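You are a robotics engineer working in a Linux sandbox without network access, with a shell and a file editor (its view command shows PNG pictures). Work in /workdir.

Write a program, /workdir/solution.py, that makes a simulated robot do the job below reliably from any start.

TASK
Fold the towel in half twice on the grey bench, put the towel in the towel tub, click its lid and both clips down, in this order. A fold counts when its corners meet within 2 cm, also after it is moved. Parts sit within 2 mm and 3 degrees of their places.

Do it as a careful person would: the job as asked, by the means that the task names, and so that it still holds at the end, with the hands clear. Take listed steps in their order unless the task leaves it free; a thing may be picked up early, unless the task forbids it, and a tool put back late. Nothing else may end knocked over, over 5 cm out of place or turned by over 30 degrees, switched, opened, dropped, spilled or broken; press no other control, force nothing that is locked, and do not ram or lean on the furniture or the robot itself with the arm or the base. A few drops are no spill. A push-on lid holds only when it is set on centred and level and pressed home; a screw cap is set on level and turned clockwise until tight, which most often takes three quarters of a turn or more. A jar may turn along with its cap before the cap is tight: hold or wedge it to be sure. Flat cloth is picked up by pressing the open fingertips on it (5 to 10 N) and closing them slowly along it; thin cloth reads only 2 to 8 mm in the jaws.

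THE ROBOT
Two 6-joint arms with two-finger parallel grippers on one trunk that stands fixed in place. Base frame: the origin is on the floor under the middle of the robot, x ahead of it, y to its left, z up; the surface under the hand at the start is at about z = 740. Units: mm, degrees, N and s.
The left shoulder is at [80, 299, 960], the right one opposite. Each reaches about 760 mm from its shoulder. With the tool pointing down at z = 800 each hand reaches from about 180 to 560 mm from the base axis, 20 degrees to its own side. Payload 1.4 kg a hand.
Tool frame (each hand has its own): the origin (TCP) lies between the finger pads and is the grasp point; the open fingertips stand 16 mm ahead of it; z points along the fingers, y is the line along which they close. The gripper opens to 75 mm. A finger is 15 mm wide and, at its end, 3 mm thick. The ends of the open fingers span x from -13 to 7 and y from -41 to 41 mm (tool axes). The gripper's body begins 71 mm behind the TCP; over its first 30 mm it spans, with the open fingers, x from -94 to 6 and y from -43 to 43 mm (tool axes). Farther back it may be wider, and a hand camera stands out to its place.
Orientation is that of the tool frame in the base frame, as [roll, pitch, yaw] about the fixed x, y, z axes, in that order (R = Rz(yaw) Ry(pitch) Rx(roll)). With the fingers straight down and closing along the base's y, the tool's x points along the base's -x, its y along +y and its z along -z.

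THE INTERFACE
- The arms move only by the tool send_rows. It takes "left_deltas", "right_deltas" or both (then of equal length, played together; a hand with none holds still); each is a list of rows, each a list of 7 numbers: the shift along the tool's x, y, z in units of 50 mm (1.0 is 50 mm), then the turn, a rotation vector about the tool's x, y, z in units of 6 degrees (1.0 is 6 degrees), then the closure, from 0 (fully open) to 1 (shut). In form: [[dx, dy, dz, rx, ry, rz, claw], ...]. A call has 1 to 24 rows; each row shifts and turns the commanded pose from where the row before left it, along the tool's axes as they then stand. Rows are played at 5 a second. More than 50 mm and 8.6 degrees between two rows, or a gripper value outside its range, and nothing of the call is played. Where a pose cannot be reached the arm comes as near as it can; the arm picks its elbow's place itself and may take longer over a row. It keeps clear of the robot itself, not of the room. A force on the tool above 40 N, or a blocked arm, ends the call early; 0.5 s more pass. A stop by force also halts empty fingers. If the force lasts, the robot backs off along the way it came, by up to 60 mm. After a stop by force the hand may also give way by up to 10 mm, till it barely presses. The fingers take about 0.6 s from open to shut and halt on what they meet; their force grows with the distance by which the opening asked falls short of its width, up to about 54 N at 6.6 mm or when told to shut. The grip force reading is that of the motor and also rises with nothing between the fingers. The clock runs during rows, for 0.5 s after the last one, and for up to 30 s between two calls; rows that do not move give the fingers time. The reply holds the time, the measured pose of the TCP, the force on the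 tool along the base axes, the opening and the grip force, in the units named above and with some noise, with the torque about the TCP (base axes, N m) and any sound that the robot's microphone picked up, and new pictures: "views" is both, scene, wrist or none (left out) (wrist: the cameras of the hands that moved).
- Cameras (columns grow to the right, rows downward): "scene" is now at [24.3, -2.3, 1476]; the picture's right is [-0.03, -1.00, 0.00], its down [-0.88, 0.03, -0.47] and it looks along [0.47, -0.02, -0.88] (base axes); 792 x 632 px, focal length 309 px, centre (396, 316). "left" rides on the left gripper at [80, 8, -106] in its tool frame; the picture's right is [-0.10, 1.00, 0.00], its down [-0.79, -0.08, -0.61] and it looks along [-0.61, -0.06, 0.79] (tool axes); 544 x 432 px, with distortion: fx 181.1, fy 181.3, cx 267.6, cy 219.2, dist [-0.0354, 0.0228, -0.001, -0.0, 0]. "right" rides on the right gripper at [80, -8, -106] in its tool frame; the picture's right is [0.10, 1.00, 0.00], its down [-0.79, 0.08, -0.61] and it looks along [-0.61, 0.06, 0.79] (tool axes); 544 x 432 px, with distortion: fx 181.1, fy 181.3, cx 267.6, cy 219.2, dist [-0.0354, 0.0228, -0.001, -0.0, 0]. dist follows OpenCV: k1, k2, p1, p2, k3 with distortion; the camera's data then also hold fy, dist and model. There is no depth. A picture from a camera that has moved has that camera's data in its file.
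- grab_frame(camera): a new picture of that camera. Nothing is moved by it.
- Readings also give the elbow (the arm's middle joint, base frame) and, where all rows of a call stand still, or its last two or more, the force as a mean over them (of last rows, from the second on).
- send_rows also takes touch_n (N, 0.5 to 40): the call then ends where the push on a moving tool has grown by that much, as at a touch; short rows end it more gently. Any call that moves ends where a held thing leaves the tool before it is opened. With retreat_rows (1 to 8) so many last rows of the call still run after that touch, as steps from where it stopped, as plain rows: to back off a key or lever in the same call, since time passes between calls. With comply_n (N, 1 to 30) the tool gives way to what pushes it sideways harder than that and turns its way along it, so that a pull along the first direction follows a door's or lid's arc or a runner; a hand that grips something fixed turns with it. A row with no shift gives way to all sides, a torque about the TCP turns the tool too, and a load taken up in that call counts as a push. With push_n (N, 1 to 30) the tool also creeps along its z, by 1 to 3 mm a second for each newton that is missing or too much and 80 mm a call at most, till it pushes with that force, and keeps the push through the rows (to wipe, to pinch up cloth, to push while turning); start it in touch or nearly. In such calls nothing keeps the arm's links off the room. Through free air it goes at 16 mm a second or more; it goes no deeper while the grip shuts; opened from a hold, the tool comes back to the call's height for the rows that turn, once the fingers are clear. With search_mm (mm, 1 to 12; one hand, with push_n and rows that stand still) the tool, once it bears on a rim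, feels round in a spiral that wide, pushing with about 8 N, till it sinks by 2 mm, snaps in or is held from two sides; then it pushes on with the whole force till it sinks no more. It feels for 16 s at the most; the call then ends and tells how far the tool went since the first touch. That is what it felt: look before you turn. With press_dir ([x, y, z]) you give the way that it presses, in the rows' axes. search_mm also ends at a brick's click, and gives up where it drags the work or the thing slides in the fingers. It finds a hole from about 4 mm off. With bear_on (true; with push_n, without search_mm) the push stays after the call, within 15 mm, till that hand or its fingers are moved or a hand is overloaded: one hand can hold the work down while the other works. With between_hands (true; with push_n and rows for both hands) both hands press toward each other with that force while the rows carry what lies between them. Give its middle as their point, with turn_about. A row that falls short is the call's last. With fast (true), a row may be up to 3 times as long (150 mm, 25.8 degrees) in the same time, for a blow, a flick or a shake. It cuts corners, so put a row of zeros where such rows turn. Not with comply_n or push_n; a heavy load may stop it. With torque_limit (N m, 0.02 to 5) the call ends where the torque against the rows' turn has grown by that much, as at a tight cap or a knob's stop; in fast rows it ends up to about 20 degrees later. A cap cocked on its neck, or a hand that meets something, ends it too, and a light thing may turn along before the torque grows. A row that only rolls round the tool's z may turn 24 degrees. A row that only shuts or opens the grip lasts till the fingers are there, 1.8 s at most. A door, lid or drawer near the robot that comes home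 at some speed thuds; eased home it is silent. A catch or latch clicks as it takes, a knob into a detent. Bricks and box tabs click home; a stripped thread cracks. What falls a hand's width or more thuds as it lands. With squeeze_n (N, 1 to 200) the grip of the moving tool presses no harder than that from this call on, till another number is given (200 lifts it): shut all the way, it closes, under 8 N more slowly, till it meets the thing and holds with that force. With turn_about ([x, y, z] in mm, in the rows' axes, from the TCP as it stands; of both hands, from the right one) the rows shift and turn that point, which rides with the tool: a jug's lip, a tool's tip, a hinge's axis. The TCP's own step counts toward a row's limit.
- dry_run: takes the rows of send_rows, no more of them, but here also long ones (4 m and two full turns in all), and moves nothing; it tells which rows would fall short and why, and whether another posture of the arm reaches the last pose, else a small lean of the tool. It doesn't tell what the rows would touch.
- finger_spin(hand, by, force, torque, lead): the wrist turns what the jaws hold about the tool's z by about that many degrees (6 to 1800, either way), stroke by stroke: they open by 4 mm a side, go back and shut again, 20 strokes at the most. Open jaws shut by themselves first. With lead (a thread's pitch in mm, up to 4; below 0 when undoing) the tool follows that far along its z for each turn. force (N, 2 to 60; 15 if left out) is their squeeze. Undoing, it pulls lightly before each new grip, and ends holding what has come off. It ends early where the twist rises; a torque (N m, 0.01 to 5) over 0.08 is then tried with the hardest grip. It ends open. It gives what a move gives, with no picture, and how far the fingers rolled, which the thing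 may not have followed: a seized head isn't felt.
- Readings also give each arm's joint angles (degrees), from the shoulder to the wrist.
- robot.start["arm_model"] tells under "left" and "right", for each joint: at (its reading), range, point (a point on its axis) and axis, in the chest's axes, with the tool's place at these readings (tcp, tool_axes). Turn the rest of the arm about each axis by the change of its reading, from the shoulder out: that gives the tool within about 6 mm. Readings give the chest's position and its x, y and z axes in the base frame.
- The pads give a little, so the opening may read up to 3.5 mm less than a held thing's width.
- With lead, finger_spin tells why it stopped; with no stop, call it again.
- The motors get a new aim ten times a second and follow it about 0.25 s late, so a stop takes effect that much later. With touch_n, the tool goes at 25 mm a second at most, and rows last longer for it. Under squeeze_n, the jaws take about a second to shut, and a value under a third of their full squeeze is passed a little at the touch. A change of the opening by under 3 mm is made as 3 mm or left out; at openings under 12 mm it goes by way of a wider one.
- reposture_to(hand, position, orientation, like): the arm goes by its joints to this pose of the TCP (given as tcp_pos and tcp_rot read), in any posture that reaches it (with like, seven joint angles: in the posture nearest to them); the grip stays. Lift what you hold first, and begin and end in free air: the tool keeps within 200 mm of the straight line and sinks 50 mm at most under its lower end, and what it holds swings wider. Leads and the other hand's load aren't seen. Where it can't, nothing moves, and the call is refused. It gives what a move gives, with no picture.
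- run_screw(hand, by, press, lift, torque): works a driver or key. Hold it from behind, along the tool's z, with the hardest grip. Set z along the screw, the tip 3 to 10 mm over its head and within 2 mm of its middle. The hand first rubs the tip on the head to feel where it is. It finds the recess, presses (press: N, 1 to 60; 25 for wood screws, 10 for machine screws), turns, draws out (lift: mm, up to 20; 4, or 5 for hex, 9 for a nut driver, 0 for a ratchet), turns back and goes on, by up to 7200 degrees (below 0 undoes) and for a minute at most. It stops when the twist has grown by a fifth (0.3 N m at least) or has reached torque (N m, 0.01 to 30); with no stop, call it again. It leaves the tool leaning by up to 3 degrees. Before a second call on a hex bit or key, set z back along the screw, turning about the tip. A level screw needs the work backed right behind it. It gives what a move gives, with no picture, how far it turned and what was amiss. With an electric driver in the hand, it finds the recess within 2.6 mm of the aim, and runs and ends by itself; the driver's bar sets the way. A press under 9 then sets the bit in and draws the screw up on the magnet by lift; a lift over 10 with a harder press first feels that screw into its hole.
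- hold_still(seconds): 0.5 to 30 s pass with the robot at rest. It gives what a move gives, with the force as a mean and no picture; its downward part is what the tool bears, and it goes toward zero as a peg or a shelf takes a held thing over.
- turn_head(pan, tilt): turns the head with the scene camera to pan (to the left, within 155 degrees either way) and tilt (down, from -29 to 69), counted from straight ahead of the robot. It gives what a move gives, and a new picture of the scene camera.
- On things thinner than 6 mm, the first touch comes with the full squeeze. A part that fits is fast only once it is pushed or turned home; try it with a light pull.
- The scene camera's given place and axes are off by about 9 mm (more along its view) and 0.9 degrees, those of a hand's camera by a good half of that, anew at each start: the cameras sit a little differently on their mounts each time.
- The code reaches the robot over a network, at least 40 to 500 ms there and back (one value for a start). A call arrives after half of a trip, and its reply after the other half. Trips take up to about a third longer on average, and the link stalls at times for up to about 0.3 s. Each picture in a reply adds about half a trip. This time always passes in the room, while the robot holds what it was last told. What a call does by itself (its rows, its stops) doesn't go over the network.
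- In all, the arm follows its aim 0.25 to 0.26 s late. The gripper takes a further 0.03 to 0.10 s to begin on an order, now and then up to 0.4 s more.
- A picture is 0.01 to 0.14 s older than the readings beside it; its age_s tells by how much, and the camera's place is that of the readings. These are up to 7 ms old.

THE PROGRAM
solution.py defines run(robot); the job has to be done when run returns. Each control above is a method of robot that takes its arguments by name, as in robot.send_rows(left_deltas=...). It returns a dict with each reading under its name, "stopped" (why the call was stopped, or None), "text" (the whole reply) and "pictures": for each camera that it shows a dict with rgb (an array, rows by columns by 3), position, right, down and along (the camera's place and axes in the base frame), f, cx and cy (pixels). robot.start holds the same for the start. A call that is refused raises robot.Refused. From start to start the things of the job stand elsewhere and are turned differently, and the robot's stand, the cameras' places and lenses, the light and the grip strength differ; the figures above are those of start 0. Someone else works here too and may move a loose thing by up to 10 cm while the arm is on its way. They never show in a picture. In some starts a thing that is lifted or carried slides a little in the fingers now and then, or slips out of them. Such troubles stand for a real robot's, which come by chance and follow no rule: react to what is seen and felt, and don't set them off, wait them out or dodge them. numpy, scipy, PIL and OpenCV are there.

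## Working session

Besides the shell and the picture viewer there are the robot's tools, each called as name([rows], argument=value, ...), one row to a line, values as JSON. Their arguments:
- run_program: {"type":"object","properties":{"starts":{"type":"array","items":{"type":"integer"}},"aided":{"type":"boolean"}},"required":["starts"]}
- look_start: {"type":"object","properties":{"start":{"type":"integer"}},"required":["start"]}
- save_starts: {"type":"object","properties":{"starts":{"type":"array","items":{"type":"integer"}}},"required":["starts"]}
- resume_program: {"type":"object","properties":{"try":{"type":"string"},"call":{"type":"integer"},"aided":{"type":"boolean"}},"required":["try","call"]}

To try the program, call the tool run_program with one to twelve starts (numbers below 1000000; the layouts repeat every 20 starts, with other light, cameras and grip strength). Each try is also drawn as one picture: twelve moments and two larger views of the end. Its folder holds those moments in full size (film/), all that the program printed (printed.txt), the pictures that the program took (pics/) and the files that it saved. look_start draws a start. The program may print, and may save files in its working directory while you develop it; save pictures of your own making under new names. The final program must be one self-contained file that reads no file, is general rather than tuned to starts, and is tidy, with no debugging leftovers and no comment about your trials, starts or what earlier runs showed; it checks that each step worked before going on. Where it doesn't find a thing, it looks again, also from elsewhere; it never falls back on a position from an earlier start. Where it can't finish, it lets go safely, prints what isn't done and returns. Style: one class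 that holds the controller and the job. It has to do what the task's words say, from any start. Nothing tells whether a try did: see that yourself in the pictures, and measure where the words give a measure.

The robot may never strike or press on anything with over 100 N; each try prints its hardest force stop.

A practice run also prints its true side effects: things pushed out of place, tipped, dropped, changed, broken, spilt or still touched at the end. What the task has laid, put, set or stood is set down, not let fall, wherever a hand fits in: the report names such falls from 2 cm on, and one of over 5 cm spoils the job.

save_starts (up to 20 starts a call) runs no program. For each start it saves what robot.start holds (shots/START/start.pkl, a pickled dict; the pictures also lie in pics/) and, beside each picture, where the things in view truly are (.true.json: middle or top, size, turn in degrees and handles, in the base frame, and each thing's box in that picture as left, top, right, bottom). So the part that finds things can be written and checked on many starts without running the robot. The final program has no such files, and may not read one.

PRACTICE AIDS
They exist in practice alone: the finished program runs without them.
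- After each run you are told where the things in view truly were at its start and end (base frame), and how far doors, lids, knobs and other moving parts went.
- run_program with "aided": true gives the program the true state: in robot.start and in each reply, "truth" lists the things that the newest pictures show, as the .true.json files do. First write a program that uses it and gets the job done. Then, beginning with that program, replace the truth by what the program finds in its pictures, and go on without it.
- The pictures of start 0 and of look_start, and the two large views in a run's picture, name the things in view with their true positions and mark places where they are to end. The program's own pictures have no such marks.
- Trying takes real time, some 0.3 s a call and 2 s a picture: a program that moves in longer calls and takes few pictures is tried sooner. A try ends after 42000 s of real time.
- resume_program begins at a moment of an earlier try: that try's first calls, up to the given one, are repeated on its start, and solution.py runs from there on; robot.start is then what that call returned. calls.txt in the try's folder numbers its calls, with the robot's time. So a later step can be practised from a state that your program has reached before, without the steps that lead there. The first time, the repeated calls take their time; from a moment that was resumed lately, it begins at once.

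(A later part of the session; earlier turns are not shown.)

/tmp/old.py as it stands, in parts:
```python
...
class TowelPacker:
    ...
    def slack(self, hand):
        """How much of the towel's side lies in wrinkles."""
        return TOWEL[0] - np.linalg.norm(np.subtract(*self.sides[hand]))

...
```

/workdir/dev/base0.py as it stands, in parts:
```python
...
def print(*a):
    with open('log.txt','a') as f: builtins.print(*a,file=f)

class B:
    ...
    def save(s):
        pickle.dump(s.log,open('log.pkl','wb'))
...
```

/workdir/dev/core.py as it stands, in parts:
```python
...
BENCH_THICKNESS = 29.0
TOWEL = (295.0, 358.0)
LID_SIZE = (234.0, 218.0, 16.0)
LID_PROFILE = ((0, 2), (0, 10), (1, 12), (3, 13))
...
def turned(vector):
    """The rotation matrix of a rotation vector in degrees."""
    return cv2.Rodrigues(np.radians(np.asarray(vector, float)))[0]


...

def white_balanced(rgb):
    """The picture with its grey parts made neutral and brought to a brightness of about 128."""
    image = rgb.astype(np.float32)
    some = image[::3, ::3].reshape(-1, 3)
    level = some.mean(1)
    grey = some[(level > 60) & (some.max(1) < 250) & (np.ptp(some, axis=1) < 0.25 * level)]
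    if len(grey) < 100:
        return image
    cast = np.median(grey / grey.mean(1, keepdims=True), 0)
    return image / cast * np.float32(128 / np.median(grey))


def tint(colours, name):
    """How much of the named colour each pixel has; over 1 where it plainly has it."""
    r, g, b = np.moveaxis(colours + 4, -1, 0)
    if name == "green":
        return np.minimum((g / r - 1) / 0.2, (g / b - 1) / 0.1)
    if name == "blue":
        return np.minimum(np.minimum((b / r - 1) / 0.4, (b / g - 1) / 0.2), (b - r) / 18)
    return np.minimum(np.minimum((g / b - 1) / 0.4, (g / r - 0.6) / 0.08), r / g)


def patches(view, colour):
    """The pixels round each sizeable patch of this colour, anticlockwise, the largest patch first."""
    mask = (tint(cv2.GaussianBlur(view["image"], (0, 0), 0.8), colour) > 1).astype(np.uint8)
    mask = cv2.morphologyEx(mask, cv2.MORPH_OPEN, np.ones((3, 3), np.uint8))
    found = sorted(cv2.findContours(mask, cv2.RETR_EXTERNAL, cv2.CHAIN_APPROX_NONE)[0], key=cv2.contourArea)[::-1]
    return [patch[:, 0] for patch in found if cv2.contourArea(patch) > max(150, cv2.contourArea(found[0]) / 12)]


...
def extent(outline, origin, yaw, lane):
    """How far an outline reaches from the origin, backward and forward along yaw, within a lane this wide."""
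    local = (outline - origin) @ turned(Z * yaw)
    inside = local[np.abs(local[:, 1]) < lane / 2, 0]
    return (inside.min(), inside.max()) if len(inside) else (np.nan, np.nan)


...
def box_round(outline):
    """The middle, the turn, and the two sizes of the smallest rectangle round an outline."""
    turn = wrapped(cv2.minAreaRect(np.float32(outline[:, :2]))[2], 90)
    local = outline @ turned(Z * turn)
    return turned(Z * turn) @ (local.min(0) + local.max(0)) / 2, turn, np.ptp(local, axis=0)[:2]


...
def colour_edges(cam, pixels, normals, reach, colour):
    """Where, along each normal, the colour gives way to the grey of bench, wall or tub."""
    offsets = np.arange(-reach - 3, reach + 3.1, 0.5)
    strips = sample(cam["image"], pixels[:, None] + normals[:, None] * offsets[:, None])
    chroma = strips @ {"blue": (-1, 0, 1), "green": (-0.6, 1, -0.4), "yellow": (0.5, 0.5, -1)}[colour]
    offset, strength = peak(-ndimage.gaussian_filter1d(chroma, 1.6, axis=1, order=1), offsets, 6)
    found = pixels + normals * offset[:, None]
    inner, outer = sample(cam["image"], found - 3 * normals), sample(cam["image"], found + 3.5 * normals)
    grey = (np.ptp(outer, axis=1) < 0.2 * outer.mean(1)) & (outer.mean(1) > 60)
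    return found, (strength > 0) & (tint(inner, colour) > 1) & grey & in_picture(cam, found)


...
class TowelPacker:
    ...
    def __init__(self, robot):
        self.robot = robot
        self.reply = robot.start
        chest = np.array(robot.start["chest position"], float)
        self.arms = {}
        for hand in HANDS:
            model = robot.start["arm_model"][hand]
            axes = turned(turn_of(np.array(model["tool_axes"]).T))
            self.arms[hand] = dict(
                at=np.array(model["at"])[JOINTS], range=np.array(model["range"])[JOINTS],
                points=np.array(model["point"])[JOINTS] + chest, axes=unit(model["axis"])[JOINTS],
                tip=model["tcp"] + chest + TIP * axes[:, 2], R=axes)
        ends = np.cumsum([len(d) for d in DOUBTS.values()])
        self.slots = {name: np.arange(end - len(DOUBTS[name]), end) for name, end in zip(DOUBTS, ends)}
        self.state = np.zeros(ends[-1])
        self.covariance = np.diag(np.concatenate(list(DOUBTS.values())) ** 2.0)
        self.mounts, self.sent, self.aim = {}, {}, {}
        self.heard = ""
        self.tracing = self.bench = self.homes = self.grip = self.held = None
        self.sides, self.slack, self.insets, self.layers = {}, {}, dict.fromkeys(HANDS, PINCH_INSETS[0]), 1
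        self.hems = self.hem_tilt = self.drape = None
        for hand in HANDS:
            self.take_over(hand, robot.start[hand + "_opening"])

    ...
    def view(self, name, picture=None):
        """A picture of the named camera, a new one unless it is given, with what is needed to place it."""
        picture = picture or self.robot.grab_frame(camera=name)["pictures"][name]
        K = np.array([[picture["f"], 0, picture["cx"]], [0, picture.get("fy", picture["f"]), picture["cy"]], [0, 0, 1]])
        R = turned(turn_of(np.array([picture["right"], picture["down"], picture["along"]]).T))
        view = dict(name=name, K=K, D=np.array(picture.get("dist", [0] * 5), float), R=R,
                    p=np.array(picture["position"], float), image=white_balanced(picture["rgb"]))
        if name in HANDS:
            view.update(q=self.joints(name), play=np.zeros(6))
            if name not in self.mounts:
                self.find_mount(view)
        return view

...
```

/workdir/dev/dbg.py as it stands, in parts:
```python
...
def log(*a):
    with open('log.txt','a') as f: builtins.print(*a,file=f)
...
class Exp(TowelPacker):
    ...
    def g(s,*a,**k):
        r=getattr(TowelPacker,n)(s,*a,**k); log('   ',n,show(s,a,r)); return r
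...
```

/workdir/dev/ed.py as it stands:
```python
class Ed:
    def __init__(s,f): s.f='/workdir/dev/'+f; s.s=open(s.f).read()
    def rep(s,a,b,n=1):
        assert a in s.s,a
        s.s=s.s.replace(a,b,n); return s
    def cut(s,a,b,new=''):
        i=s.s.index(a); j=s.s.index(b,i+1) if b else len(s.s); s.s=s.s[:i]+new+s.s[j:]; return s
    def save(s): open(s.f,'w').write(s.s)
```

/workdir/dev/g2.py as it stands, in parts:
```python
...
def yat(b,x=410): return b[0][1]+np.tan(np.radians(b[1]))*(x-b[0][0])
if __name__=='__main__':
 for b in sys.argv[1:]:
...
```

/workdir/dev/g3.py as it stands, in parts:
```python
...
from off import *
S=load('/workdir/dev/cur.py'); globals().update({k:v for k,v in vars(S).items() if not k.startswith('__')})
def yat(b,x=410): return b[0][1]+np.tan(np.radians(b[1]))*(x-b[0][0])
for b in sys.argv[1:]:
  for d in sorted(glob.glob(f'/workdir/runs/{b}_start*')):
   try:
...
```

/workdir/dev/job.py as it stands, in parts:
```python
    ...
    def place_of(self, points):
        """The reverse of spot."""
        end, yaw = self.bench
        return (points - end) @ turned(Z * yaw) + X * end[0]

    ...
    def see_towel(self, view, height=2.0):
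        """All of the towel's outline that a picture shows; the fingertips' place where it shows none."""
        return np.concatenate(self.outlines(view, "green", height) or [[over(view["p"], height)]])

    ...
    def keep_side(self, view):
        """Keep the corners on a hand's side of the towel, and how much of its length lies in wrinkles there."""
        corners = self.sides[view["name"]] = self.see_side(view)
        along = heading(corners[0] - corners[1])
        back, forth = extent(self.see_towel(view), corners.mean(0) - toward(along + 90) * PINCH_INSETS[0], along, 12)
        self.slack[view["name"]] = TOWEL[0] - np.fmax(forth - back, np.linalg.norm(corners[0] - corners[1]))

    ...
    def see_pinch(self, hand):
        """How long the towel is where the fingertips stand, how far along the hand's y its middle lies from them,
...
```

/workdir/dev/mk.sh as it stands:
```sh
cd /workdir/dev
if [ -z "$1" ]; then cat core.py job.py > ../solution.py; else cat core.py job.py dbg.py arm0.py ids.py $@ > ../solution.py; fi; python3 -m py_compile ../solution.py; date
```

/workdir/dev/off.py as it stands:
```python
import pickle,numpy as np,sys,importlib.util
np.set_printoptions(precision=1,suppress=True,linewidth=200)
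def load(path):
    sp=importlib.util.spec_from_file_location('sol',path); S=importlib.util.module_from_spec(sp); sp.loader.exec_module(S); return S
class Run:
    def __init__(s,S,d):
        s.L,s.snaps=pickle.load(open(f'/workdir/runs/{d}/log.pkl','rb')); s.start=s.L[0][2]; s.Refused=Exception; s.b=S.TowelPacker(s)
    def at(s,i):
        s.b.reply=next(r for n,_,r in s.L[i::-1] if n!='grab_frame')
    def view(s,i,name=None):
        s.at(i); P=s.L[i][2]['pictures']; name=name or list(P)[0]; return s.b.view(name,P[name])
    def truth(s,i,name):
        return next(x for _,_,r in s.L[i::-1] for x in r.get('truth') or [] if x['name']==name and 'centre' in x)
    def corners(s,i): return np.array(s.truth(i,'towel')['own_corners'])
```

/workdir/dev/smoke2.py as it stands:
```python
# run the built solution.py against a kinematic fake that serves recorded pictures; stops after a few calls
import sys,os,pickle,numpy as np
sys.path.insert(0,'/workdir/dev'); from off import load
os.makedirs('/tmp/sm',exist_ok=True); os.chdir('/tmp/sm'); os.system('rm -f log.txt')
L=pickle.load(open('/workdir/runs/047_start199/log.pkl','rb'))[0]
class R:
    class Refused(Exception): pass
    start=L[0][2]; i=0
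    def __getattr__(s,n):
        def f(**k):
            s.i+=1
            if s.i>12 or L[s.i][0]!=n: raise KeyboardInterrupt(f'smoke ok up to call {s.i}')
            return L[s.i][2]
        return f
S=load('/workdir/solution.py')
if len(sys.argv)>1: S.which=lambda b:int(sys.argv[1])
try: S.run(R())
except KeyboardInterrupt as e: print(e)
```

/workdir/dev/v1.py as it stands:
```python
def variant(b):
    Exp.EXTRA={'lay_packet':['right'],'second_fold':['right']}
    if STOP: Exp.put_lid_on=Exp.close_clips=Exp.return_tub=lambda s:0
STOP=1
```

```bash
cd /workdir/dev; cat > c1.py <<'E'
import glob,numpy as np,cv2,re
from PIL import Image
seen={}
for f in sorted(glob.glob('/workdir/runs/*_start*/pics/000_*.png'))+sorted(glob.glob('/workdir/shots/*/pics/000_*.png')):
    m=re.search(r'(?:_start|shots/)(\d+)/pics/000_(\w+)',f); k=(int(m[1]),m[2])
    if k in seen or 'runs' in f and int(f.split('/')[3][:3])<8: continue
    im=np.float32(Image.open(f).convert('RGB')); s=im[::3,::3].reshape(-1,3); lv=s.mean(1); g=s[(lv>40)&(s.max(1)<250)]
    c=np.median(g/g.mean(1,keepdims=True),0); gr=im.mean(2)
    seen[k]=(np.ptp(c),c,np.median(lv),(s.max(1)>=250).mean(),np.median(np.abs(gr-cv2.GaussianBlur(gr,(0,0),1.5))),np.percentile(np.abs(cv2.Laplacian(cv2.GaussianBlur(gr,(0,0),.7),-1)),99.5)/np.median(lv),f)
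print(len(seen))
for j,n,sg in((0,'cast',-1),(2,'dark',1),(2,'bright',-1),(3,'sat',-1),(4,'noise',-1),(5,'blur',1)):
    print(n,'median %.2f'%np.median([v[j] for v in seen.values()]),' '.join('%d%s:%.2f'%(k[0],k[1][0],v[j])+(str(np.round(v[1],2)) if j==0 else '') for k,v in sorted(seen.items(),key=lambda kv:sg*kv[1][j])[:12]))
E
python3 c1.py; python3 - <<'E'
from PIL import Image,ImageDraw
ns='005_left 013_left 016_left 020_left 024_left 033_left 037_left 040_left 044_left 047_left 051_left 060_left'.split()
W=Image.new('RGB',(544*4,330*3))
for k,n in enumerate(ns):
    im=Image.open(f'/workdir/runs/079_start2002/pics/{n}.png').convert('RGB').crop((0,0,544,330)); ImageDraw.Draw(im).text((3,3),n,fill='red'); W.paste(im,(k%4*544,k//4*330))
W.resize((1740,792)).save('/workdir/pics/z.png')
E
```

```text
444
cast median 0.07 2003l:0.94[1.55 0.83 0.61] 2002l:0.36[0.82 1.01 1.17] 258r:0.27[0.86 1.01 1.13] 301s:0.23[0.9  0.97 1.12] 284s:0.22[0.89 0.99 1.11] 2003r:0.20[0.9 1.  1.1] 308s:0.20[0.9  0.99 1.1 ] 222r:0.19[0.91 0.99 1.1 ] 333r:0.19[0.91 0.99 1.1 ] 308l:0.18[0.91 0.98 1.1 ] 287r:0.18[0.91 1.   1.09] 338l:0.18[0.9  1.01 1.08]
dark median 106.00 5l:68.33 38r:70.33 219r:74.00 269r:74.00 323r:76.00 289r:77.00 215l:78.00 2006r:78.67 3r:79.67 293r:80.67 9l:80.67 237r:81.00
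bright median 106.00 224s:160.33 3006l:160.33 27l:146.67 6l:144.67 335s:139.00 246l:136.33 27s:136.00 3015l:136.00 270l:134.33 332s:134.33 253l:133.33 242r:133.00
sat median 0.00 6l:0.17 3006l:0.16 224s:0.13 27l:0.12 2003l:0.11 27s:0.07 18l:0.06 335r:0.06 26s:0.05 301s:0.04 3013s:0.04 36s:0.03
noise median 0.92 253l:1.77 3014r:1.76 3005r:1.75 2000r:1.75 3018l:1.75 2007s:1.70 226l:1.68 14s:1.68 3018r:1.67 2004s:1.66 34r:1.66 38s:1.63
blur median 0.28 302r:0.13 324r:0.13 2002r:0.13 219l:0.14 2006l:0.14 323l:0.14 230l:0.14 2007l:0.14 10l:0.15 264l:0.15 307l:0.15 21l:0.15
```

View /workdir/pics/z.png

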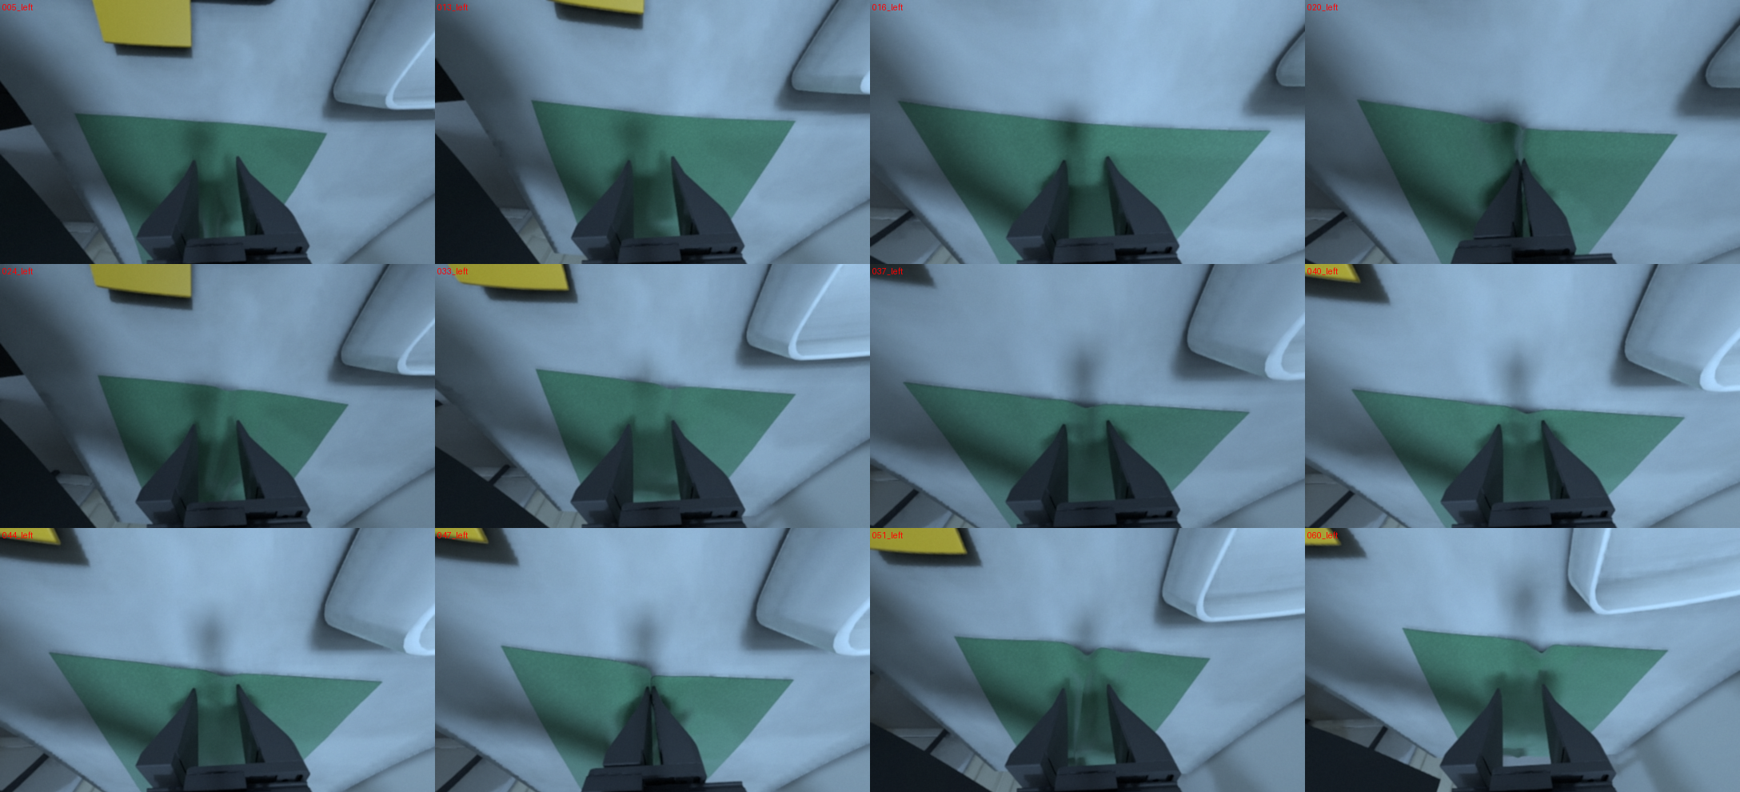

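save_starts(starts=[3020,3021,3022,3023,3024,3025,3026,3027,3028,3029,3030,3031,3032,3033,3034,3035,3036,3037,3038,3039])

```text
shots/3020: start.pkl, pics/000_scene.true.json, pics/000_right.true.json, pics/000_left.true.json
shots/3021: start.pkl, pics/000_scene.true.json, pics/000_right.true.json, pics/000_left.true.json
shots/3022: start.pkl, pics/000_scene.true.json, pics/000_right.true.json, pics/000_left.true.json
shots/3023: start.pkl, pics/000_scene.true.json, pics/000_right.true.json, pics/000_left.true.json
shots/3024: start.pkl, pics/000_scene.true.json, pics/000_right.true.json, pics/000_left.true.json
shots/3025: start.pkl, pics/000_scene.true.json, pics/000_right.true.json, pics/000_left.true.json
shots/3026: start.pkl, pics/000_scene.true.json, pics/000_right.true.json, pics/000_left.true.json
shots/3027: start.pkl, pics/000_scene.true.json, pics/000_right.true.json, pics/000_left.true.json
shots/3028: start.pkl, pics/000_scene.true.json, pics/000_right.true.json, pics/000_left.true.json
shots/3029: start.pkl, pics/000_scene.true.json, pics/000_right.true.json, pics/000_left.true.json
shots/3030: start.pkl, pics/000_scene.true.json, pics/000_right.true.json, pics/000_left.true.json
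shots/3031: start.pkl, pics/000_scene.true.json, pics/000_right.true.json, pics/000_left.true.json
shots/3032: start.pkl, pics/000_scene.true.json, pics/000_right.true.json, pics/000_left.true.json
shots/3033: start.pkl, pics/000_scene.true.json, pics/000_right.true.json, pics/000_left.true.json
shots/3034: start.pkl, pics/000_scene.true.json, pics/000_right.true.json, pics/000_left.true.json
shots/3035: start.pkl, pics/000_scene.true.json, pics/000_right.true.json, pics/000_left.true.json
shots/3036: start.pkl, pics/000_scene.true.json, pics/000_right.true.json, pics/000_left.true.json
shots/3037: start.pkl, pics/000_scene.true.json, pics/000_right.true.json, pics/000_left.true.json
shots/3038: start.pkl, pics/000_scene.true.json, pics/000_right.true.json, pics/000_left.true.json
shots/3039: start.pkl, pics/000_scene.true.json, pics/000_right.true.json, pics/000_left.true.json
```

save_starts(starts=[3040,3041,3042,3043,3044,3045,3046,3047,3048,3049,3050,3051,3052,3053,3054,3055,3056,3057,3058,3059])

```text
shots/3040: start.pkl, pics/000_scene.true.json, pics/000_right.true.json, pics/000_left.true.json
shots/3041: start.pkl, pics/000_scene.true.json, pics/000_right.true.json, pics/000_left.true.json
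shots/3042: start.pkl, pics/000_scene.true.json, pics/000_right.true.json, pics/000_left.true.json
shots/3043: start.pkl, pics/000_scene.true.json, pics/000_right.true.json, pics/000_left.true.json
shots/3044: start.pkl, pics/000_scene.true.json, pics/000_right.true.json, pics/000_left.true.json
shots/3045: start.pkl, pics/000_scene.true.json, pics/000_right.true.json, pics/000_left.true.json
shots/3046: start.pkl, pics/000_scene.true.json, pics/000_right.true.json, pics/000_left.true.json
shots/3047: start.pkl, pics/000_scene.true.json, pics/000_right.true.json, pics/000_left.true.json
shots/3048: start.pkl, pics/000_scene.true.json, pics/000_right.true.json, pics/000_left.true.json
shots/3049: start.pkl, pics/000_scene.true.json, pics/000_right.true.json, pics/000_left.true.json
shots/3050: start.pkl, pics/000_scene.true.json, pics/000_right.true.json, pics/000_left.true.json
shots/3051: start.pkl, pics/000_scene.true.json, pics/000_right.true.json, pics/000_left.true.json
shots/3052: start.pkl, pics/000_scene.true.json, pics/000_right.true.json, pics/000_left.true.json
shots/3053: start.pkl, pics/000_scene.true.json, pics/000_right.true.json, pics/000_left.true.json
shots/3054: start.pkl, pics/000_scene.true.json, pics/000_right.true.json, pics/000_left.true.json
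shots/3055: start.pkl, pics/000_scene.true.json, pics/000_right.true.json, pics/000_left.true.json
shots/3056: start.pkl, pics/000_scene.true.json, pics/000_right.true.json, pics/000_left.true.json
shots/3057: start.pkl, pics/000_scene.true.json, pics/000_right.true.json, pics/000_left.true.json
shots/3058: start.pkl, pics/000_scene.true.json, pics/000_right.true.json, pics/000_left.true.json
shots/3059: start.pkl, pics/000_scene.true.json, pics/000_right.true.json, pics/000_left.true.json
```

save_starts(starts=[503060,503061,503062,503063,503064,503065,503066,503067,503068,503069,503070,503071,503072,503073,503074,503075,503076,503077,503078,503079])

```text
shots/503060: start.pkl, pics/000_scene.true.json, pics/000_right.true.json, pics/000_left.true.json
shots/503061: start.pkl, pics/000_scene.true.json, pics/000_right.true.json, pics/000_left.true.json
shots/503062: start.pkl, pics/000_scene.true.json, pics/000_right.true.json, pics/000_left.true.json
shots/503063: start.pkl, pics/000_scene.true.json, pics/000_right.true.json, pics/000_left.true.json
shots/503064: start.pkl, pics/000_scene.true.json, pics/000_right.true.json, pics/000_left.true.json
shots/503065: start.pkl, pics/000_scene.true.json, pics/000_right.true.json, pics/000_left.true.json
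shots/503066: start.pkl, pics/000_scene.true.json, pics/000_right.true.json, pics/000_left.true.json
shots/503067: start.pkl, pics/000_scene.true.json, pics/000_right.true.json, pics/000_left.true.json
shots/503068: start.pkl, pics/000_scene.true.json, pics/000_right.true.json, pics/000_left.true.json
shots/503069: start.pkl, pics/000_scene.true.json, pics/000_right.true.json, pics/000_left.true.json
shots/503070: start.pkl, pics/000_scene.true.json, pics/000_right.true.json, pics/000_left.true.json
shots/503071: start.pkl, pics/000_scene.true.json, pics/000_right.true.json, pics/000_left.true.json
shots/503072: start.pkl, pics/000_scene.true.json, pics/000_right.true.json, pics/000_left.true.json
shots/503073: start.pkl, pics/000_scene.true.json, pics/000_right.true.json, pics/000_left.true.json
shots/503074: start.pkl, pics/000_scene.true.json, pics/000_right.true.json, pics/000_left.true.json
shots/503075: start.pkl, pics/000_scene.true.json, pics/000_right.true.json, pics/000_left.true.json
shots/503076: start.pkl, pics/000_scene.true.json, pics/000_right.true.json, pics/000_left.true.json
shots/503077: start.pkl, pics/000_scene.true.json, pics/000_right.true.json, pics/000_left.true.json
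shots/503078: start.pkl, pics/000_scene.true.json, pics/000_right.true.json, pics/000_left.true.json
shots/503079: start.pkl, pics/000_scene.true.json, pics/000_right.true.json, pics/000_left.true.json
```

save_starts(starts=[73080,73081,73082,73083,73084,73085,73086,73087,73088,73089,73090,73091,73092,73093,73094,73095,73096,73097,73098,73099])

```text
shots/73080: start.pkl, pics/000_scene.true.json, pics/000_right.true.json, pics/000_left.true.json
shots/73081: start.pkl, pics/000_scene.true.json, pics/000_right.true.json, pics/000_left.true.json
shots/73082: start.pkl, pics/000_scene.true.json, pics/000_right.true.json, pics/000_left.true.json
shots/73083: start.pkl, pics/000_scene.true.json, pics/000_right.true.json, pics/000_left.true.json
shots/73084: start.pkl, pics/000_scene.true.json, pics/000_right.true.json, pics/000_left.true.json
shots/73085: start.pkl, pics/000_scene.true.json, pics/000_right.true.json, pics/000_left.true.json
shots/73086: start.pkl, pics/000_scene.true.json, pics/000_right.true.json, pics/000_left.true.json
shots/73087: start.pkl, pics/000_scene.true.json, pics/000_right.true.json, pics/000_left.true.json
shots/73088: start.pkl, pics/000_scene.true.json, pics/000_right.true.json, pics/000_left.true.json
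shots/73089: start.pkl, pics/000_scene.true.json, pics/000_right.true.json, pics/000_left.true.json
shots/73090: start.pkl, pics/000_scene.true.json, pics/000_right.true.json, pics/000_left.true.json
shots/73091: start.pkl, pics/000_scene.true.json, pics/000_right.true.json, pics/000_left.true.json
shots/73092: start.pkl, pics/000_scene.true.json, pics/000_right.true.json, pics/000_left.true.json
shots/73093: start.pkl, pics/000_scene.true.json, pics/000_right.true.json, pics/000_left.true.json
shots/73094: start.pkl, pics/000_scene.true.json, pics/000_right.true.json, pics/000_left.true.json
shots/73095: start.pkl, pics/000_scene.true.json, pics/000_right.true.json, pics/000_left.true.json
shots/73096: start.pkl, pics/000_scene.true.json, pics/000_right.true.json, pics/000_left.true.json
shots/73097: start.pkl, pics/000_scene.true.json, pics/000_right.true.json, pics/000_left.true.json
shots/73098: start.pkl, pics/000_scene.true.json, pics/000_right.true.json, pics/000_left.true.json
shots/73099: start.pkl, pics/000_scene.true.json, pics/000_right.true.json, pics/000_left.true.json
```

save_starts(starts=[3100,3101,3102,3103,3104,3105,3106,3107,3108,3109,3110,3111,3112,3113,3114,3115,3116,3117,3118,3119])

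```text
shots/3100: start.pkl, pics/000_scene.true.json, pics/000_right.true.json, pics/000_left.true.json
shots/3101: start.pkl, pics/000_scene.true.json, pics/000_right.true.json, pics/000_left.true.json
shots/3102: start.pkl, pics/000_scene.true.json, pics/000_right.true.json, pics/000_left.true.json
shots/3103: start.pkl, pics/000_scene.true.json, pics/000_right.true.json, pics/000_left.true.json
shots/3104: start.pkl, pics/000_scene.true.json, pics/000_right.true.json, pics/000_left.true.json
shots/3105: start.pkl, pics/000_scene.true.json, pics/000_right.true.json, pics/000_left.true.json
shots/3106: start.pkl, pics/000_scene.true.json, pics/000_right.true.json, pics/000_left.true.json
shots/3107: start.pkl, pics/000_scene.true.json, pics/000_right.true.json, pics/000_left.true.json
shots/3108: start.pkl, pics/000_scene.true.json, pics/000_right.true.json, pics/000_left.true.json
shots/3109: start.pkl, pics/000_scene.true.json, pics/000_right.true.json, pics/000_left.true.json
shots/3110: start.pkl, pics/000_scene.true.json, pics/000_right.true.json, pics/000_left.true.json
shots/3111: start.pkl, pics/000_scene.true.json, pics/000_right.true.json, pics/000_left.true.json
shots/3112: start.pkl, pics/000_scene.true.json, pics/000_right.true.json, pics/000_left.true.json
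shots/3113: start.pkl, pics/000_scene.true.json, pics/000_right.true.json, pics/000_left.true.json
shots/3114: start.pkl, pics/000_scene.true.json, pics/000_right.true.json, pics/000_left.true.json
shots/3115: start.pkl, pics/000_scene.true.json, pics/000_right.true.json, pics/000_left.true.json
shots/3116: start.pkl, pics/000_scene.true.json, pics/000_right.true.json, pics/000_left.true.json
shots/3117: start.pkl, pics/000_scene.true.json, pics/000_right.true.json, pics/000_left.true.json
shots/3118: start.pkl, pics/000_scene.true.json, pics/000_right.true.json, pics/000_left.true.json
shots/3119: start.pkl, pics/000_scene.true.json, pics/000_right.true.json, pics/000_left.true.json
```

save_starts(starts=[3120,3121,3122,3123,3124,3125,3126,3127,3128,3129,3130,3131,3132,3133,3134,3135,3136,3137,3138,3139])

```text
shots/3120: start.pkl, pics/000_scene.true.json, pics/000_right.true.json, pics/000_left.true.json
shots/3121: start.pkl, pics/000_scene.true.json, pics/000_right.true.json, pics/000_left.true.json
shots/3122: start.pkl, pics/000_scene.true.json, pics/000_right.true.json, pics/000_left.true.json
shots/3123: start.pkl, pics/000_scene.true.json, pics/000_right.true.json, pics/000_left.true.json
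shots/3124: start.pkl, pics/000_scene.true.json, pics/000_right.true.json, pics/000_left.true.json
shots/3125: start.pkl, pics/000_scene.true.json, pics/000_right.true.json, pics/000_left.true.json
shots/3126: start.pkl, pics/000_scene.true.json, pics/000_right.true.json, pics/000_left.true.json
shots/3127: start.pkl, pics/000_scene.true.json, pics/000_right.true.json, pics/000_left.true.json
shots/3128: start.pkl, pics/000_scene.true.json, pics/000_right.true.json, pics/000_left.true.json
shots/3129: start.pkl, pics/000_scene.true.json, pics/000_right.true.json, pics/000_left.true.json
shots/3130: start.pkl, pics/000_scene.true.json, pics/000_right.true.json, pics/000_left.true.json
shots/3131: start.pkl, pics/000_scene.true.json, pics/000_right.true.json, pics/000_left.true.json
shots/3132: start.pkl, pics/000_scene.true.json, pics/000_right.true.json, pics/000_left.true.json
shots/3133: start.pkl, pics/000_scene.true.json, pics/000_right.true.json, pics/000_left.true.json
shots/3134: start.pkl, pics/000_scene.true.json, pics/000_right.true.json, pics/000_left.true.json
shots/3135: start.pkl, pics/000_scene.true.json, pics/000_right.true.json, pics/000_left.true.json
shots/3136: start.pkl, pics/000_scene.true.json, pics/000_right.true.json, pics/000_left.true.json
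shots/3137: start.pkl, pics/000_scene.true.json, pics/000_right.true.json, pics/000_left.true.json
shots/3138: start.pkl, pics/000_scene.true.json, pics/000_right.true.json, pics/000_left.true.json
shots/3139: start.pkl, pics/000_scene.true.json, pics/000_right.true.json, pics/000_left.true.json
```

```bash
cd /workdir/dev; python3 c1.py
```

```text
804
cast median 0.07 2003l:0.94[1.55 0.83 0.61] 2002l:0.36[0.82 1.01 1.17] 3049s:0.28[0.86 0.98 1.15] 73088s:0.28[0.87 0.98 1.15] 258r:0.27[0.86 1.01 1.13] 301s:0.23[0.9  0.97 1.12] 503074l:0.23[0.88 1.   1.11] 284s:0.22[0.89 0.99 1.11] 2003r:0.20[0.9 1.  1.1] 308s:0.20[0.9  0.99 1.1 ] 222r:0.19[0.91 0.99 1.1 ] 3101s:0.19[0.91 0.99 1.1 ]
dark median 105.67 3114s:67.00 5l:68.33 3108r:69.00 38r:70.33 219r:74.00 269r:74.00 3138r:74.00 323r:76.00 289r:77.00 3054r:77.67 215l:78.00 503067s:78.00
bright median 105.67 224s:160.33 3006l:160.33 27l:146.67 6l:144.67 3047l:143.00 3104s:140.33 335s:139.00 73091l:139.00 503076l:138.33 3022l:138.00 503063s:137.33 503076s:137.33
sat median 0.00 6l:0.17 3006l:0.16 224s:0.13 27l:0.12 2003l:0.11 3049l:0.09 503077r:0.08 73085s:0.07 27s:0.07 18l:0.06 335r:0.06 3049s:0.05
noise median 0.93 3135l:1.79 253l:1.77 3014r:1.76 3005r:1.75 2000r:1.75 3018l:1.75 3042r:1.72 3020s:1.71 2007s:1.70 3105l:1.69 3020l:1.69 226l:1.68
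blur median 0.28 3101r:0.11 302r:0.13 324r:0.13 2002r:0.13 3047l:0.14 219l:0.14 3136l:0.14 73084r:0.14 2006l:0.14 503061r:0.14 323l:0.14 230l:0.14
```

```bash
cd /workdir/dev; cat > e82.py <<'E'
from ed import Ed
e=Ed('core.py')
e.cut('def white_balanced(rgb):','def tint(colours, name):','''def colour_cast(rgb):
    """The colour that a camera gives to grey, from a picture that shows mostly bench, walls and floor."""
    some = rgb[::3, ::3].reshape(-1, 3).astype(np.float32)
    some = some[(some.mean(1) > 30) & (some.max(1) < 250)]
    return np.median(some / some.mean(1, keepdims=True), 0)


def white_balanced(rgb, cast):
    """The picture with its grey parts made neutral and brought to a brightness of about 128."""
    image, burnt = np.float32(rgb / cast), rgb >= 250
    some = image[::3, ::3][~burnt[::3, ::3].any(2)]
    grey = some[(some.mean(1) > 60) & (np.ptp(some, axis=1) < 0.25 * some.mean(1))]
    if len(grey) > 100:
        image *= 128 / np.median(grey) / np.median(grey / grey.mean(1, keepdims=True), 0)
    return np.where(burnt, image.max(2, keepdims=True), image)


''')
e.rep('image=white_balanced(picture["rgb"]))','image=white_balanced(picture["rgb"], self.casts[name]))')
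e.rep('''        self.mounts, self.sent, self.aim = {}, {}, {}
''','''        self.casts = {name: colour_cast(picture["rgb"]) for name, picture in robot.start["pictures"].items()}
        self.mounts, self.sent, self.aim = {}, {}, {}
''')
e.save()
E
python3 e82.py; cat core.py job.py > cur.py; cat > c2.py <<'E'
# tint margins of towel, lid and grey over all start pictures
import glob,re,json,numpy as np,cv2
from PIL import Image
from off import load
S=load('/workdir/dev/cur.py'); seen={}
for f in sorted(glob.glob('/workdir/runs/*_start*/pics/000_*.png'))+sorted(glob.glob('/workdir/shots/*/pics/000_*.png')):
    m=re.search(r'(?:_start|shots/)(\d+)/pics/000_(\w+)',f); k=(int(m[1]),m[2])
    if k in seen or 'runs' in f and int(f.split('/')[3][:3])<8: continue
    rgb=np.array(Image.open(f).convert('RGB')); im=S.white_balanced(rgb,S.colour_cast(rgb)); assert im.dtype==np.float32
    b=cv2.GaussianBlur(im,(0,0),.8); o=[]
    for c in('green','blue'):
        t=S.tint(b,c); m=cv2.erode(np.uint8(t>0.7),np.ones((7,7)))>0
        o+=[np.median(t[m]) if m.sum()>1500 else np.nan, np.percentile(t[m],2) if m.sum()>1500 else np.nan]
    seen[k]=o
for j,n in enumerate(('green med','green 2%','blue med','blue 2%')):
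    v={k:x[j] for k,x in seen.items() if x[j]==x[j]}
    print(n,len(v),'median %.2f'%np.median(list(v.values())),' '.join('%d%s:%.2f'%(k[0],k[1][0],x) for k,x in sorted(v.items(),key=lambda kv:kv[1])[:8]))
print(seen[2003,'left'],seen[2002,'left'])
ims=[]
for r,n in(('2003','000_left'),('2003','005_left'),('2002','020_left')):
    a=np.array(Image.open(f'/workdir/runs/079_start{r}/pics/000_left.png').convert('RGB')); b=np.array(Image.open(f'/workdir/runs/079_start{r}/pics/{n}.png').convert('RGB'))
    im=S.white_balanced(b,S.colour_cast(a)); o=np.uint8(im.clip(0,255))
    for c,col in(('green',(255,0,0)),('blue',(255,255,0))): cv2.drawContours(o,[p[:,None] for p in S.patches({'image':im},c)],-1,col,1)
    ims.append(o)
Image.fromarray(np.hstack(ims)).save('/workdir/pics/z.png')
E
python3 c2.py
```

```text
green med 804 median 2.22 3135l:1.18 503063l:1.19 335l:1.27 73083l:1.27 73091l:1.27 270l:1.30 295l:1.32 2003l:1.32
green 2% 804 median 1.72 503063l:0.82 3135l:0.85 73091l:0.90 73083l:0.92 295l:0.92 270l:0.93 335l:0.93 3021l:0.94
blue med 804 median 2.63 503076s:2.14 73096l:2.15 3000l:2.16 3036s:2.16 3000s:2.21 3116s:2.22 73096s:2.24 260s:2.26
blue 2% 804 median 1.62 282l:0.82 3122r:0.86 242r:0.88 503062r:0.91 3042r:0.93 6l:1.04 3002r:1.05 2002l:1.06
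[np.float32(1.3198364), np.float32(0.9811112), np.float32(3.1841917), np.float32(2.5734594)] [np.float32(1.5414792), np.float32(1.3433169), np.float32(3.0959206), np.float32(1.0645131)]
```

View /workdir/pics/z.png

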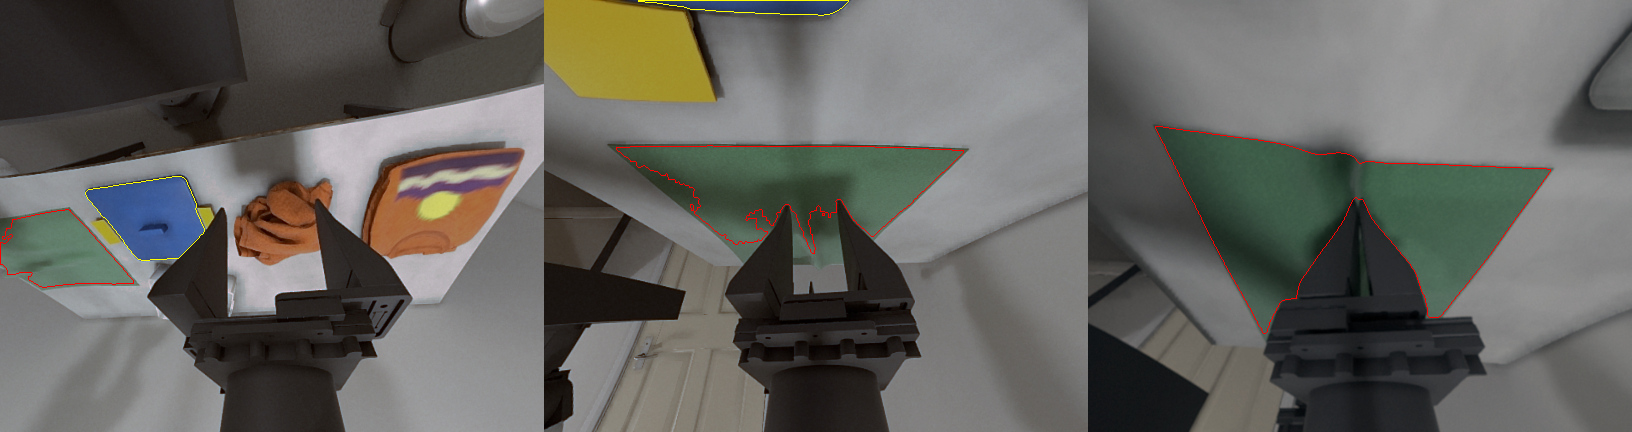

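```bash
cd /workdir/dev; cat > c3.py <<'E'
import glob,sys,pickle,numpy as np,cv2
from multiprocessing import Pool
from PIL import Image
from off import load
S=load('/workdir/dev/cur.py'); LOW=float(sys.argv[1])
def pat(im,low):
    t=S.tint(cv2.GaussianBlur(im,(0,0),0.8),'green')
    mask=np.uint8(t>np.clip(cv2.dilate(t,np.ones((7,7)))/2,low,1))
    mask=cv2.morphologyEx(mask,cv2.MORPH_OPEN,np.ones((3,3),np.uint8))
    found=sorted(cv2.findContours(mask,cv2.RETR_EXTERNAL,cv2.CHAIN_APPROX_NONE)[0],key=cv2.contourArea)[::-1]
    return [p for p in found if cv2.contourArea(p)>max(150,cv2.contourArea(found[0])/12)]
def work(d):
    cv2.setNumThreads(1); out=[]; ld=lambda f:np.array(Image.open(f).convert('RGB'))
    casts={n:S.colour_cast(ld(f'{d}/pics/000_{n}.png')) for n in('left','right','scene')}
    for f in sorted(glob.glob(d+'/pics/*.png'))[:34]:
        im=S.white_balanced(ld(f),casts[f[:-4].split('_')[-1]]); a,b=pat(im,1),pat(im,LOW)
        if not b: continue
        if not a: out.append((999,0,f)); continue
        h=cv2.convexHull(np.concatenate(a)); hb=cv2.convexHull(np.concatenate(b))
        out.append((max(-cv2.pointPolygonTest(h,(float(x),float(y)),True) for x,y in hb[:,0]),sum(map(cv2.contourArea,b))/sum(map(cv2.contourArea,a)),f))
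    return out
if __name__=='__main__':
    ds=[d for b in('053','074','077','078','079') for d in glob.glob(f'/workdir/runs/{b}_start*')]
    R=sum(Pool(6).map(work,ds),[]); print(len(R),np.percentile([r[0] for r in R],(50,90,99)),np.percentile([r[1] for r in R],(50,90,99)))
    R.sort(reverse=True); ims=[]
    for r in R[:12]:
        f=r[2]; d=f.split('/pics')[0]; n=f[:-4].split('_')[-1]; ld=lambda f:np.array(Image.open(f).convert('RGB'))
        im=S.white_balanced(ld(f),S.colour_cast(ld(f'{d}/pics/000_{n}.png'))); o=np.uint8(im.clip(0,255))
        cv2.drawContours(o,pat(im,LOW),-1,(255,255,0),1); cv2.drawContours(o,pat(im,1),-1,(255,0,0),1); o=cv2.resize(o,(544,432))
        cv2.putText(o,'%s %.0f'%(f[14:].replace('/pics',''),r[0]),(3,14),0,.5,(255,0,0)); ims.append(o)
    print([round(r[0]) for r in R[:30]])
    Image.fromarray(np.vstack([np.hstack(ims[k:k+4]) for k in(0,4,8)])).resize((1850,1100)).save('/workdir/pics/z.png')
E
nproc; time python3 c3.py 0.55
```

```text
2
1789 [ 2.8 21.5 66.7] [1.  1.1 1.4]
[999, 96, 96, 92, 91, 90, 87, 86, 79, 78, 78, 77, 73, 73, 72, 72, 71, 67, 67, 66, 66, 64, 62, 61, 57, 57, 57, 57, 57, 56]
real	0m43.546s
user	1m19.623s
sys	0m1.887s
```

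View /workdir/pics/z.png

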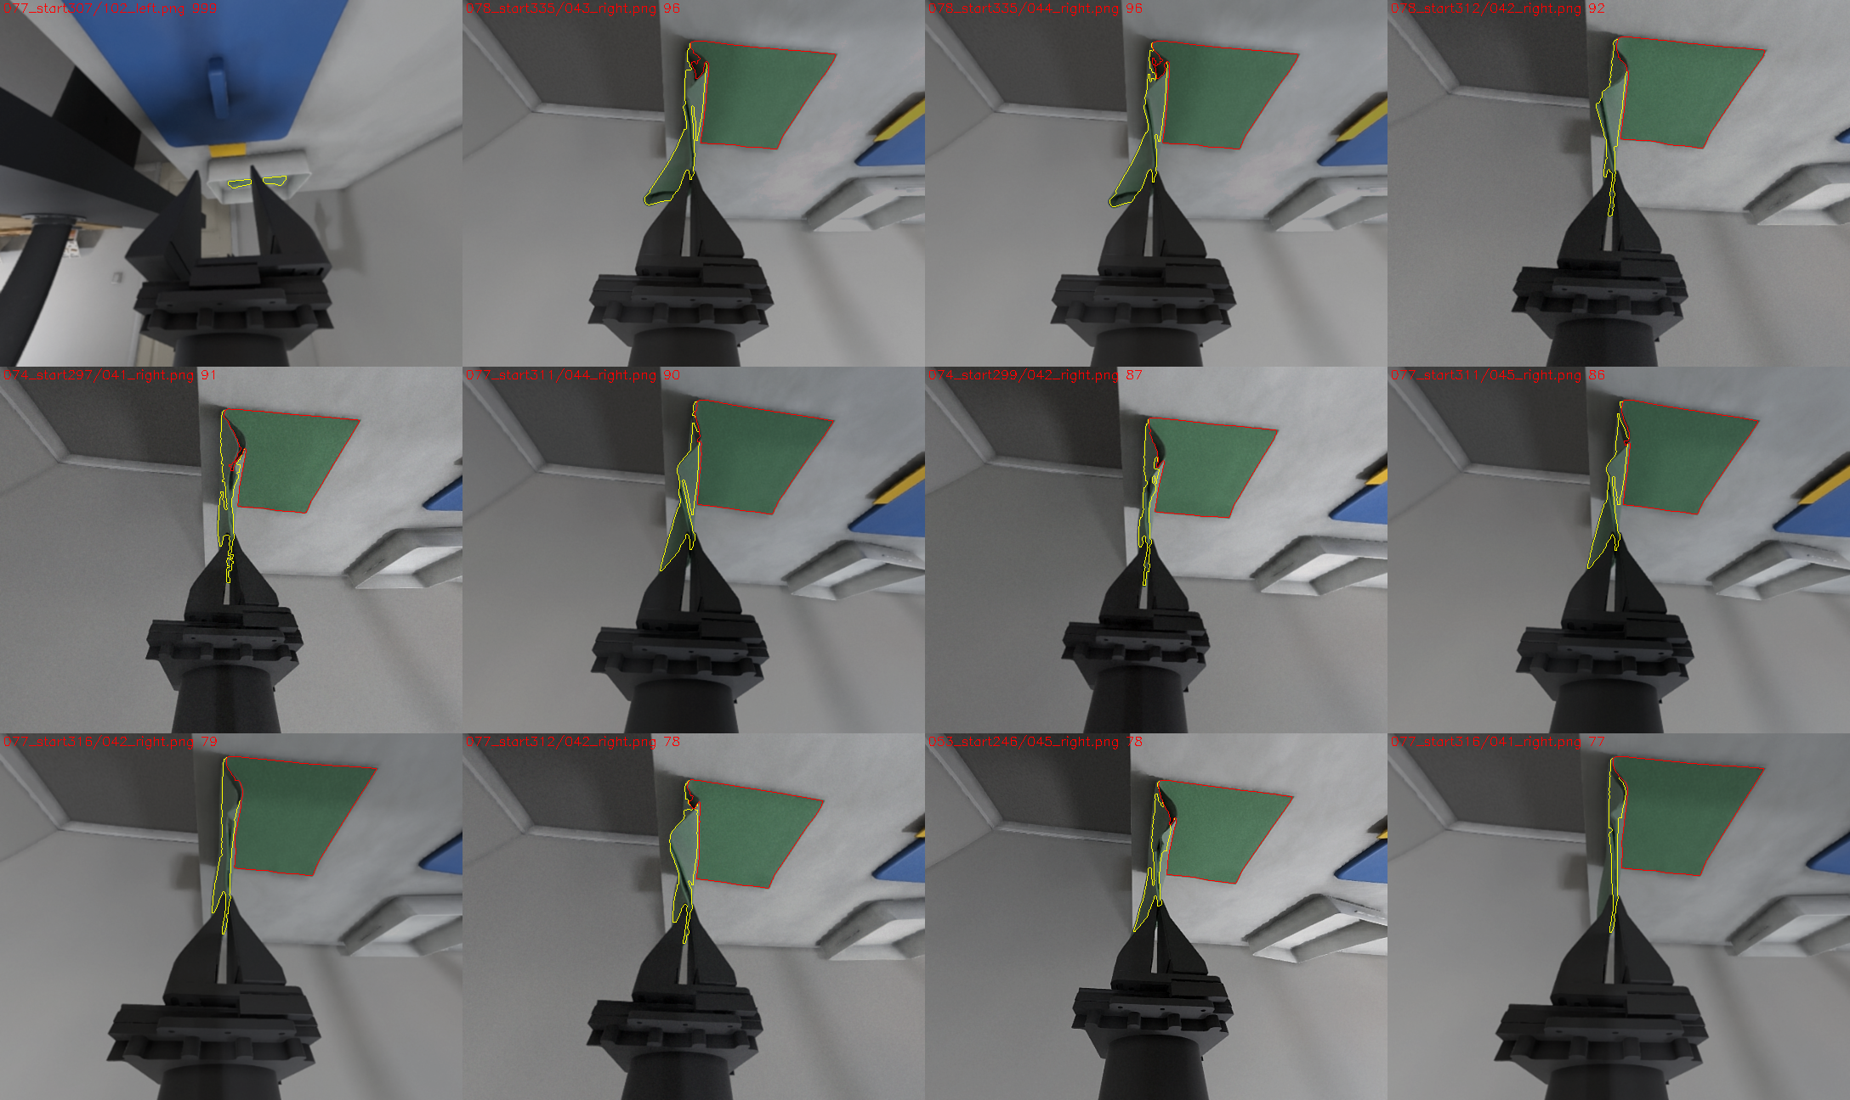

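```bash
cd /workdir/dev; cp cur.py old.py; cat > e83.py <<'E'
from ed import Ed
e=Ed('core.py')
e.rep('''    """The pixels round each sizeable patch of this colour, anticlockwise, the largest patch first."""
    mask = (tint(cv2.GaussianBlur(view["image"], (0, 0), 0.8), colour) > 1).astype(np.uint8)
''','''    """The pixels round each sizeable patch of this colour, anticlockwise, the largest patch first.

    Cloth seen at a slant is pale, so less of the colour will do where there is no more of it nearby."""
    strength = tint(cv2.GaussianBlur(view["image"], (0, 0), 0.8), colour)
    mask = np.uint8(strength > np.clip(cv2.dilate(strength, np.ones((7, 7))) / 2, PALEST[colour], 1))
''')
e.rep('''TOWEL = (295.0, 358.0)
''','''PALEST = {"green": 0.55, "blue": 1.0}
TOWEL = (295.0, 358.0)
''')
e.save()
E
python3 e83.py; cat core.py job.py > cur.py; cat > c4.py <<'E'
import sys,glob,pickle,re
from off import *
M=[load('/workdir/dev/old.py'),load('/workdir/dev/cur.py')]; D={}
for d in [d for b in sys.argv[1:] for d in sorted(glob.glob(f'/workdir/runs/{b}_start*'))]:
    txt=open(d+'/log.txt').read(); res=[]
    I=lambda n:[int(m) for m in re.findall(r'#(\d+) t\d+ r\d+ (?:%s) '%n,txt)]
    for S in M:
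        R=Run(S,d.split('/')[-1]); B=R.b; o=[]; real=B.view
        def views(i):
            B.__dict__.update(pickle.loads(R.snaps[max(k for k in R.snaps if k<=i)])); k=i+1
            while R.L[k][0]=='grab_frame' and list(R.L[k][2]['pictures'])[0]!='scene':
                B.view=real; v=R.view(k); B.view=lambda h:v; yield k,v; k+=1
        for i in I('hover')[1:4]:
            for k,v in views(i): B.keep_side(v); o.append(('side',k,[B.slack[v['name']],*B.sides[v['name']].mean(0)[:2]]))
        for n in('press','pinch'):
          for i in I(n)[:4]:
            for k,v in views(i): o.append((n,k,B.see_pinch(v['name'])))
        for i in I('see_folded'):
            for k,v in views(i):
                m,t,s=S.box_round(B.place_of(B.see_towel(v,1.5*B.layers))); o.append(('fold%d'%B.layers,k,[*m[:2],t,*s]))
        for j,i in enumerate(I('second_fold')[:3]):
            k,v=next(views(i-1))
            if j==0:
                ol=B.place_of(B.see_towel(v)); mid,t,s=S.box_round(ol[ol[:,1]>ol[:,1].max()-80]); ax=S.turned(S.Z*t); o.append(('end',k,[*mid[:2],t,*s]))
            else:
                ol=(B.place_of(B.see_towel(v,4))-mid)@ax; e=S.extent(ol,-S.X*68,90,60)[1]; o.append(('corner%d'%j,k,[S.extent(ol,S.Y*(e-5),0,10)[0],e]))
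        res.append(o)
    for (n,k,a),(_,_,b) in zip(*res):
        dd=np.array(b)-a; D.setdefault(n,[]).append(dd)
        if np.abs(dd).max()>4: print(d[-4:],n,k,np.array(a),np.array(b))
for n,v in D.items(): print(n,len(v),'median',np.nanmedian(v,0),'sd',np.nanstd(v,0))
E
time python3 c4.py 074 077 078 080 2>&1 | tail -60
```

```text
2003 side 9 [ -7.7 465.7 -62.9] [-14.8 466.1 -62.4]
2003 side 14 [ -8.3 466.2 -62.9] [-15.1 465.5 -61.8]
side 94 median [0. 0. 0.] sd [1.  0.2 0.2]
press 131 median [0.7 0.1 0.1] sd [0.5 0.1 0.3]
pinch 93 median [ 0.5  0.1 -0.1] sd [0.5 0.2 0.6]
fold2 40 median [0.  0.  0.  0.  0.1] sd [0.1 0.4 0.1 0.1 0.8]
fold4 98 median [0. 0. 0. 0. 0.] sd [0.2 0.1 0.1 0.3 0.2]
end 36 median [0. 0. 0. 0. 0.] sd [0.2 0.  0.  0.3 0. ]
corner1 36 median [0. 0.] sd [0.2 0. ]
corner2 36 median [0. 0.] sd [0.2 0. ]
real	0m35.772s
user	0m32.754s
sys	0m2.911s
```

```bash
cd /workdir/dev; python3 - <<'E'
from ed import Ed
e=Ed('core.py'); e.rep('(tint(inner, colour) > 1) & grey','(tint(inner, colour) > PALEST[colour]) & grey'); e.save()
E
sed -i 's/^STOP=1/STOP=0/' v1.py; cp core.py core_081.py; cp job.py job_081.py; sh mk.sh v1.py; python3 smoke2.py | tail -2
```

```text
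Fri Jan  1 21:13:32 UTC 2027
smoke ok up to call 13
```

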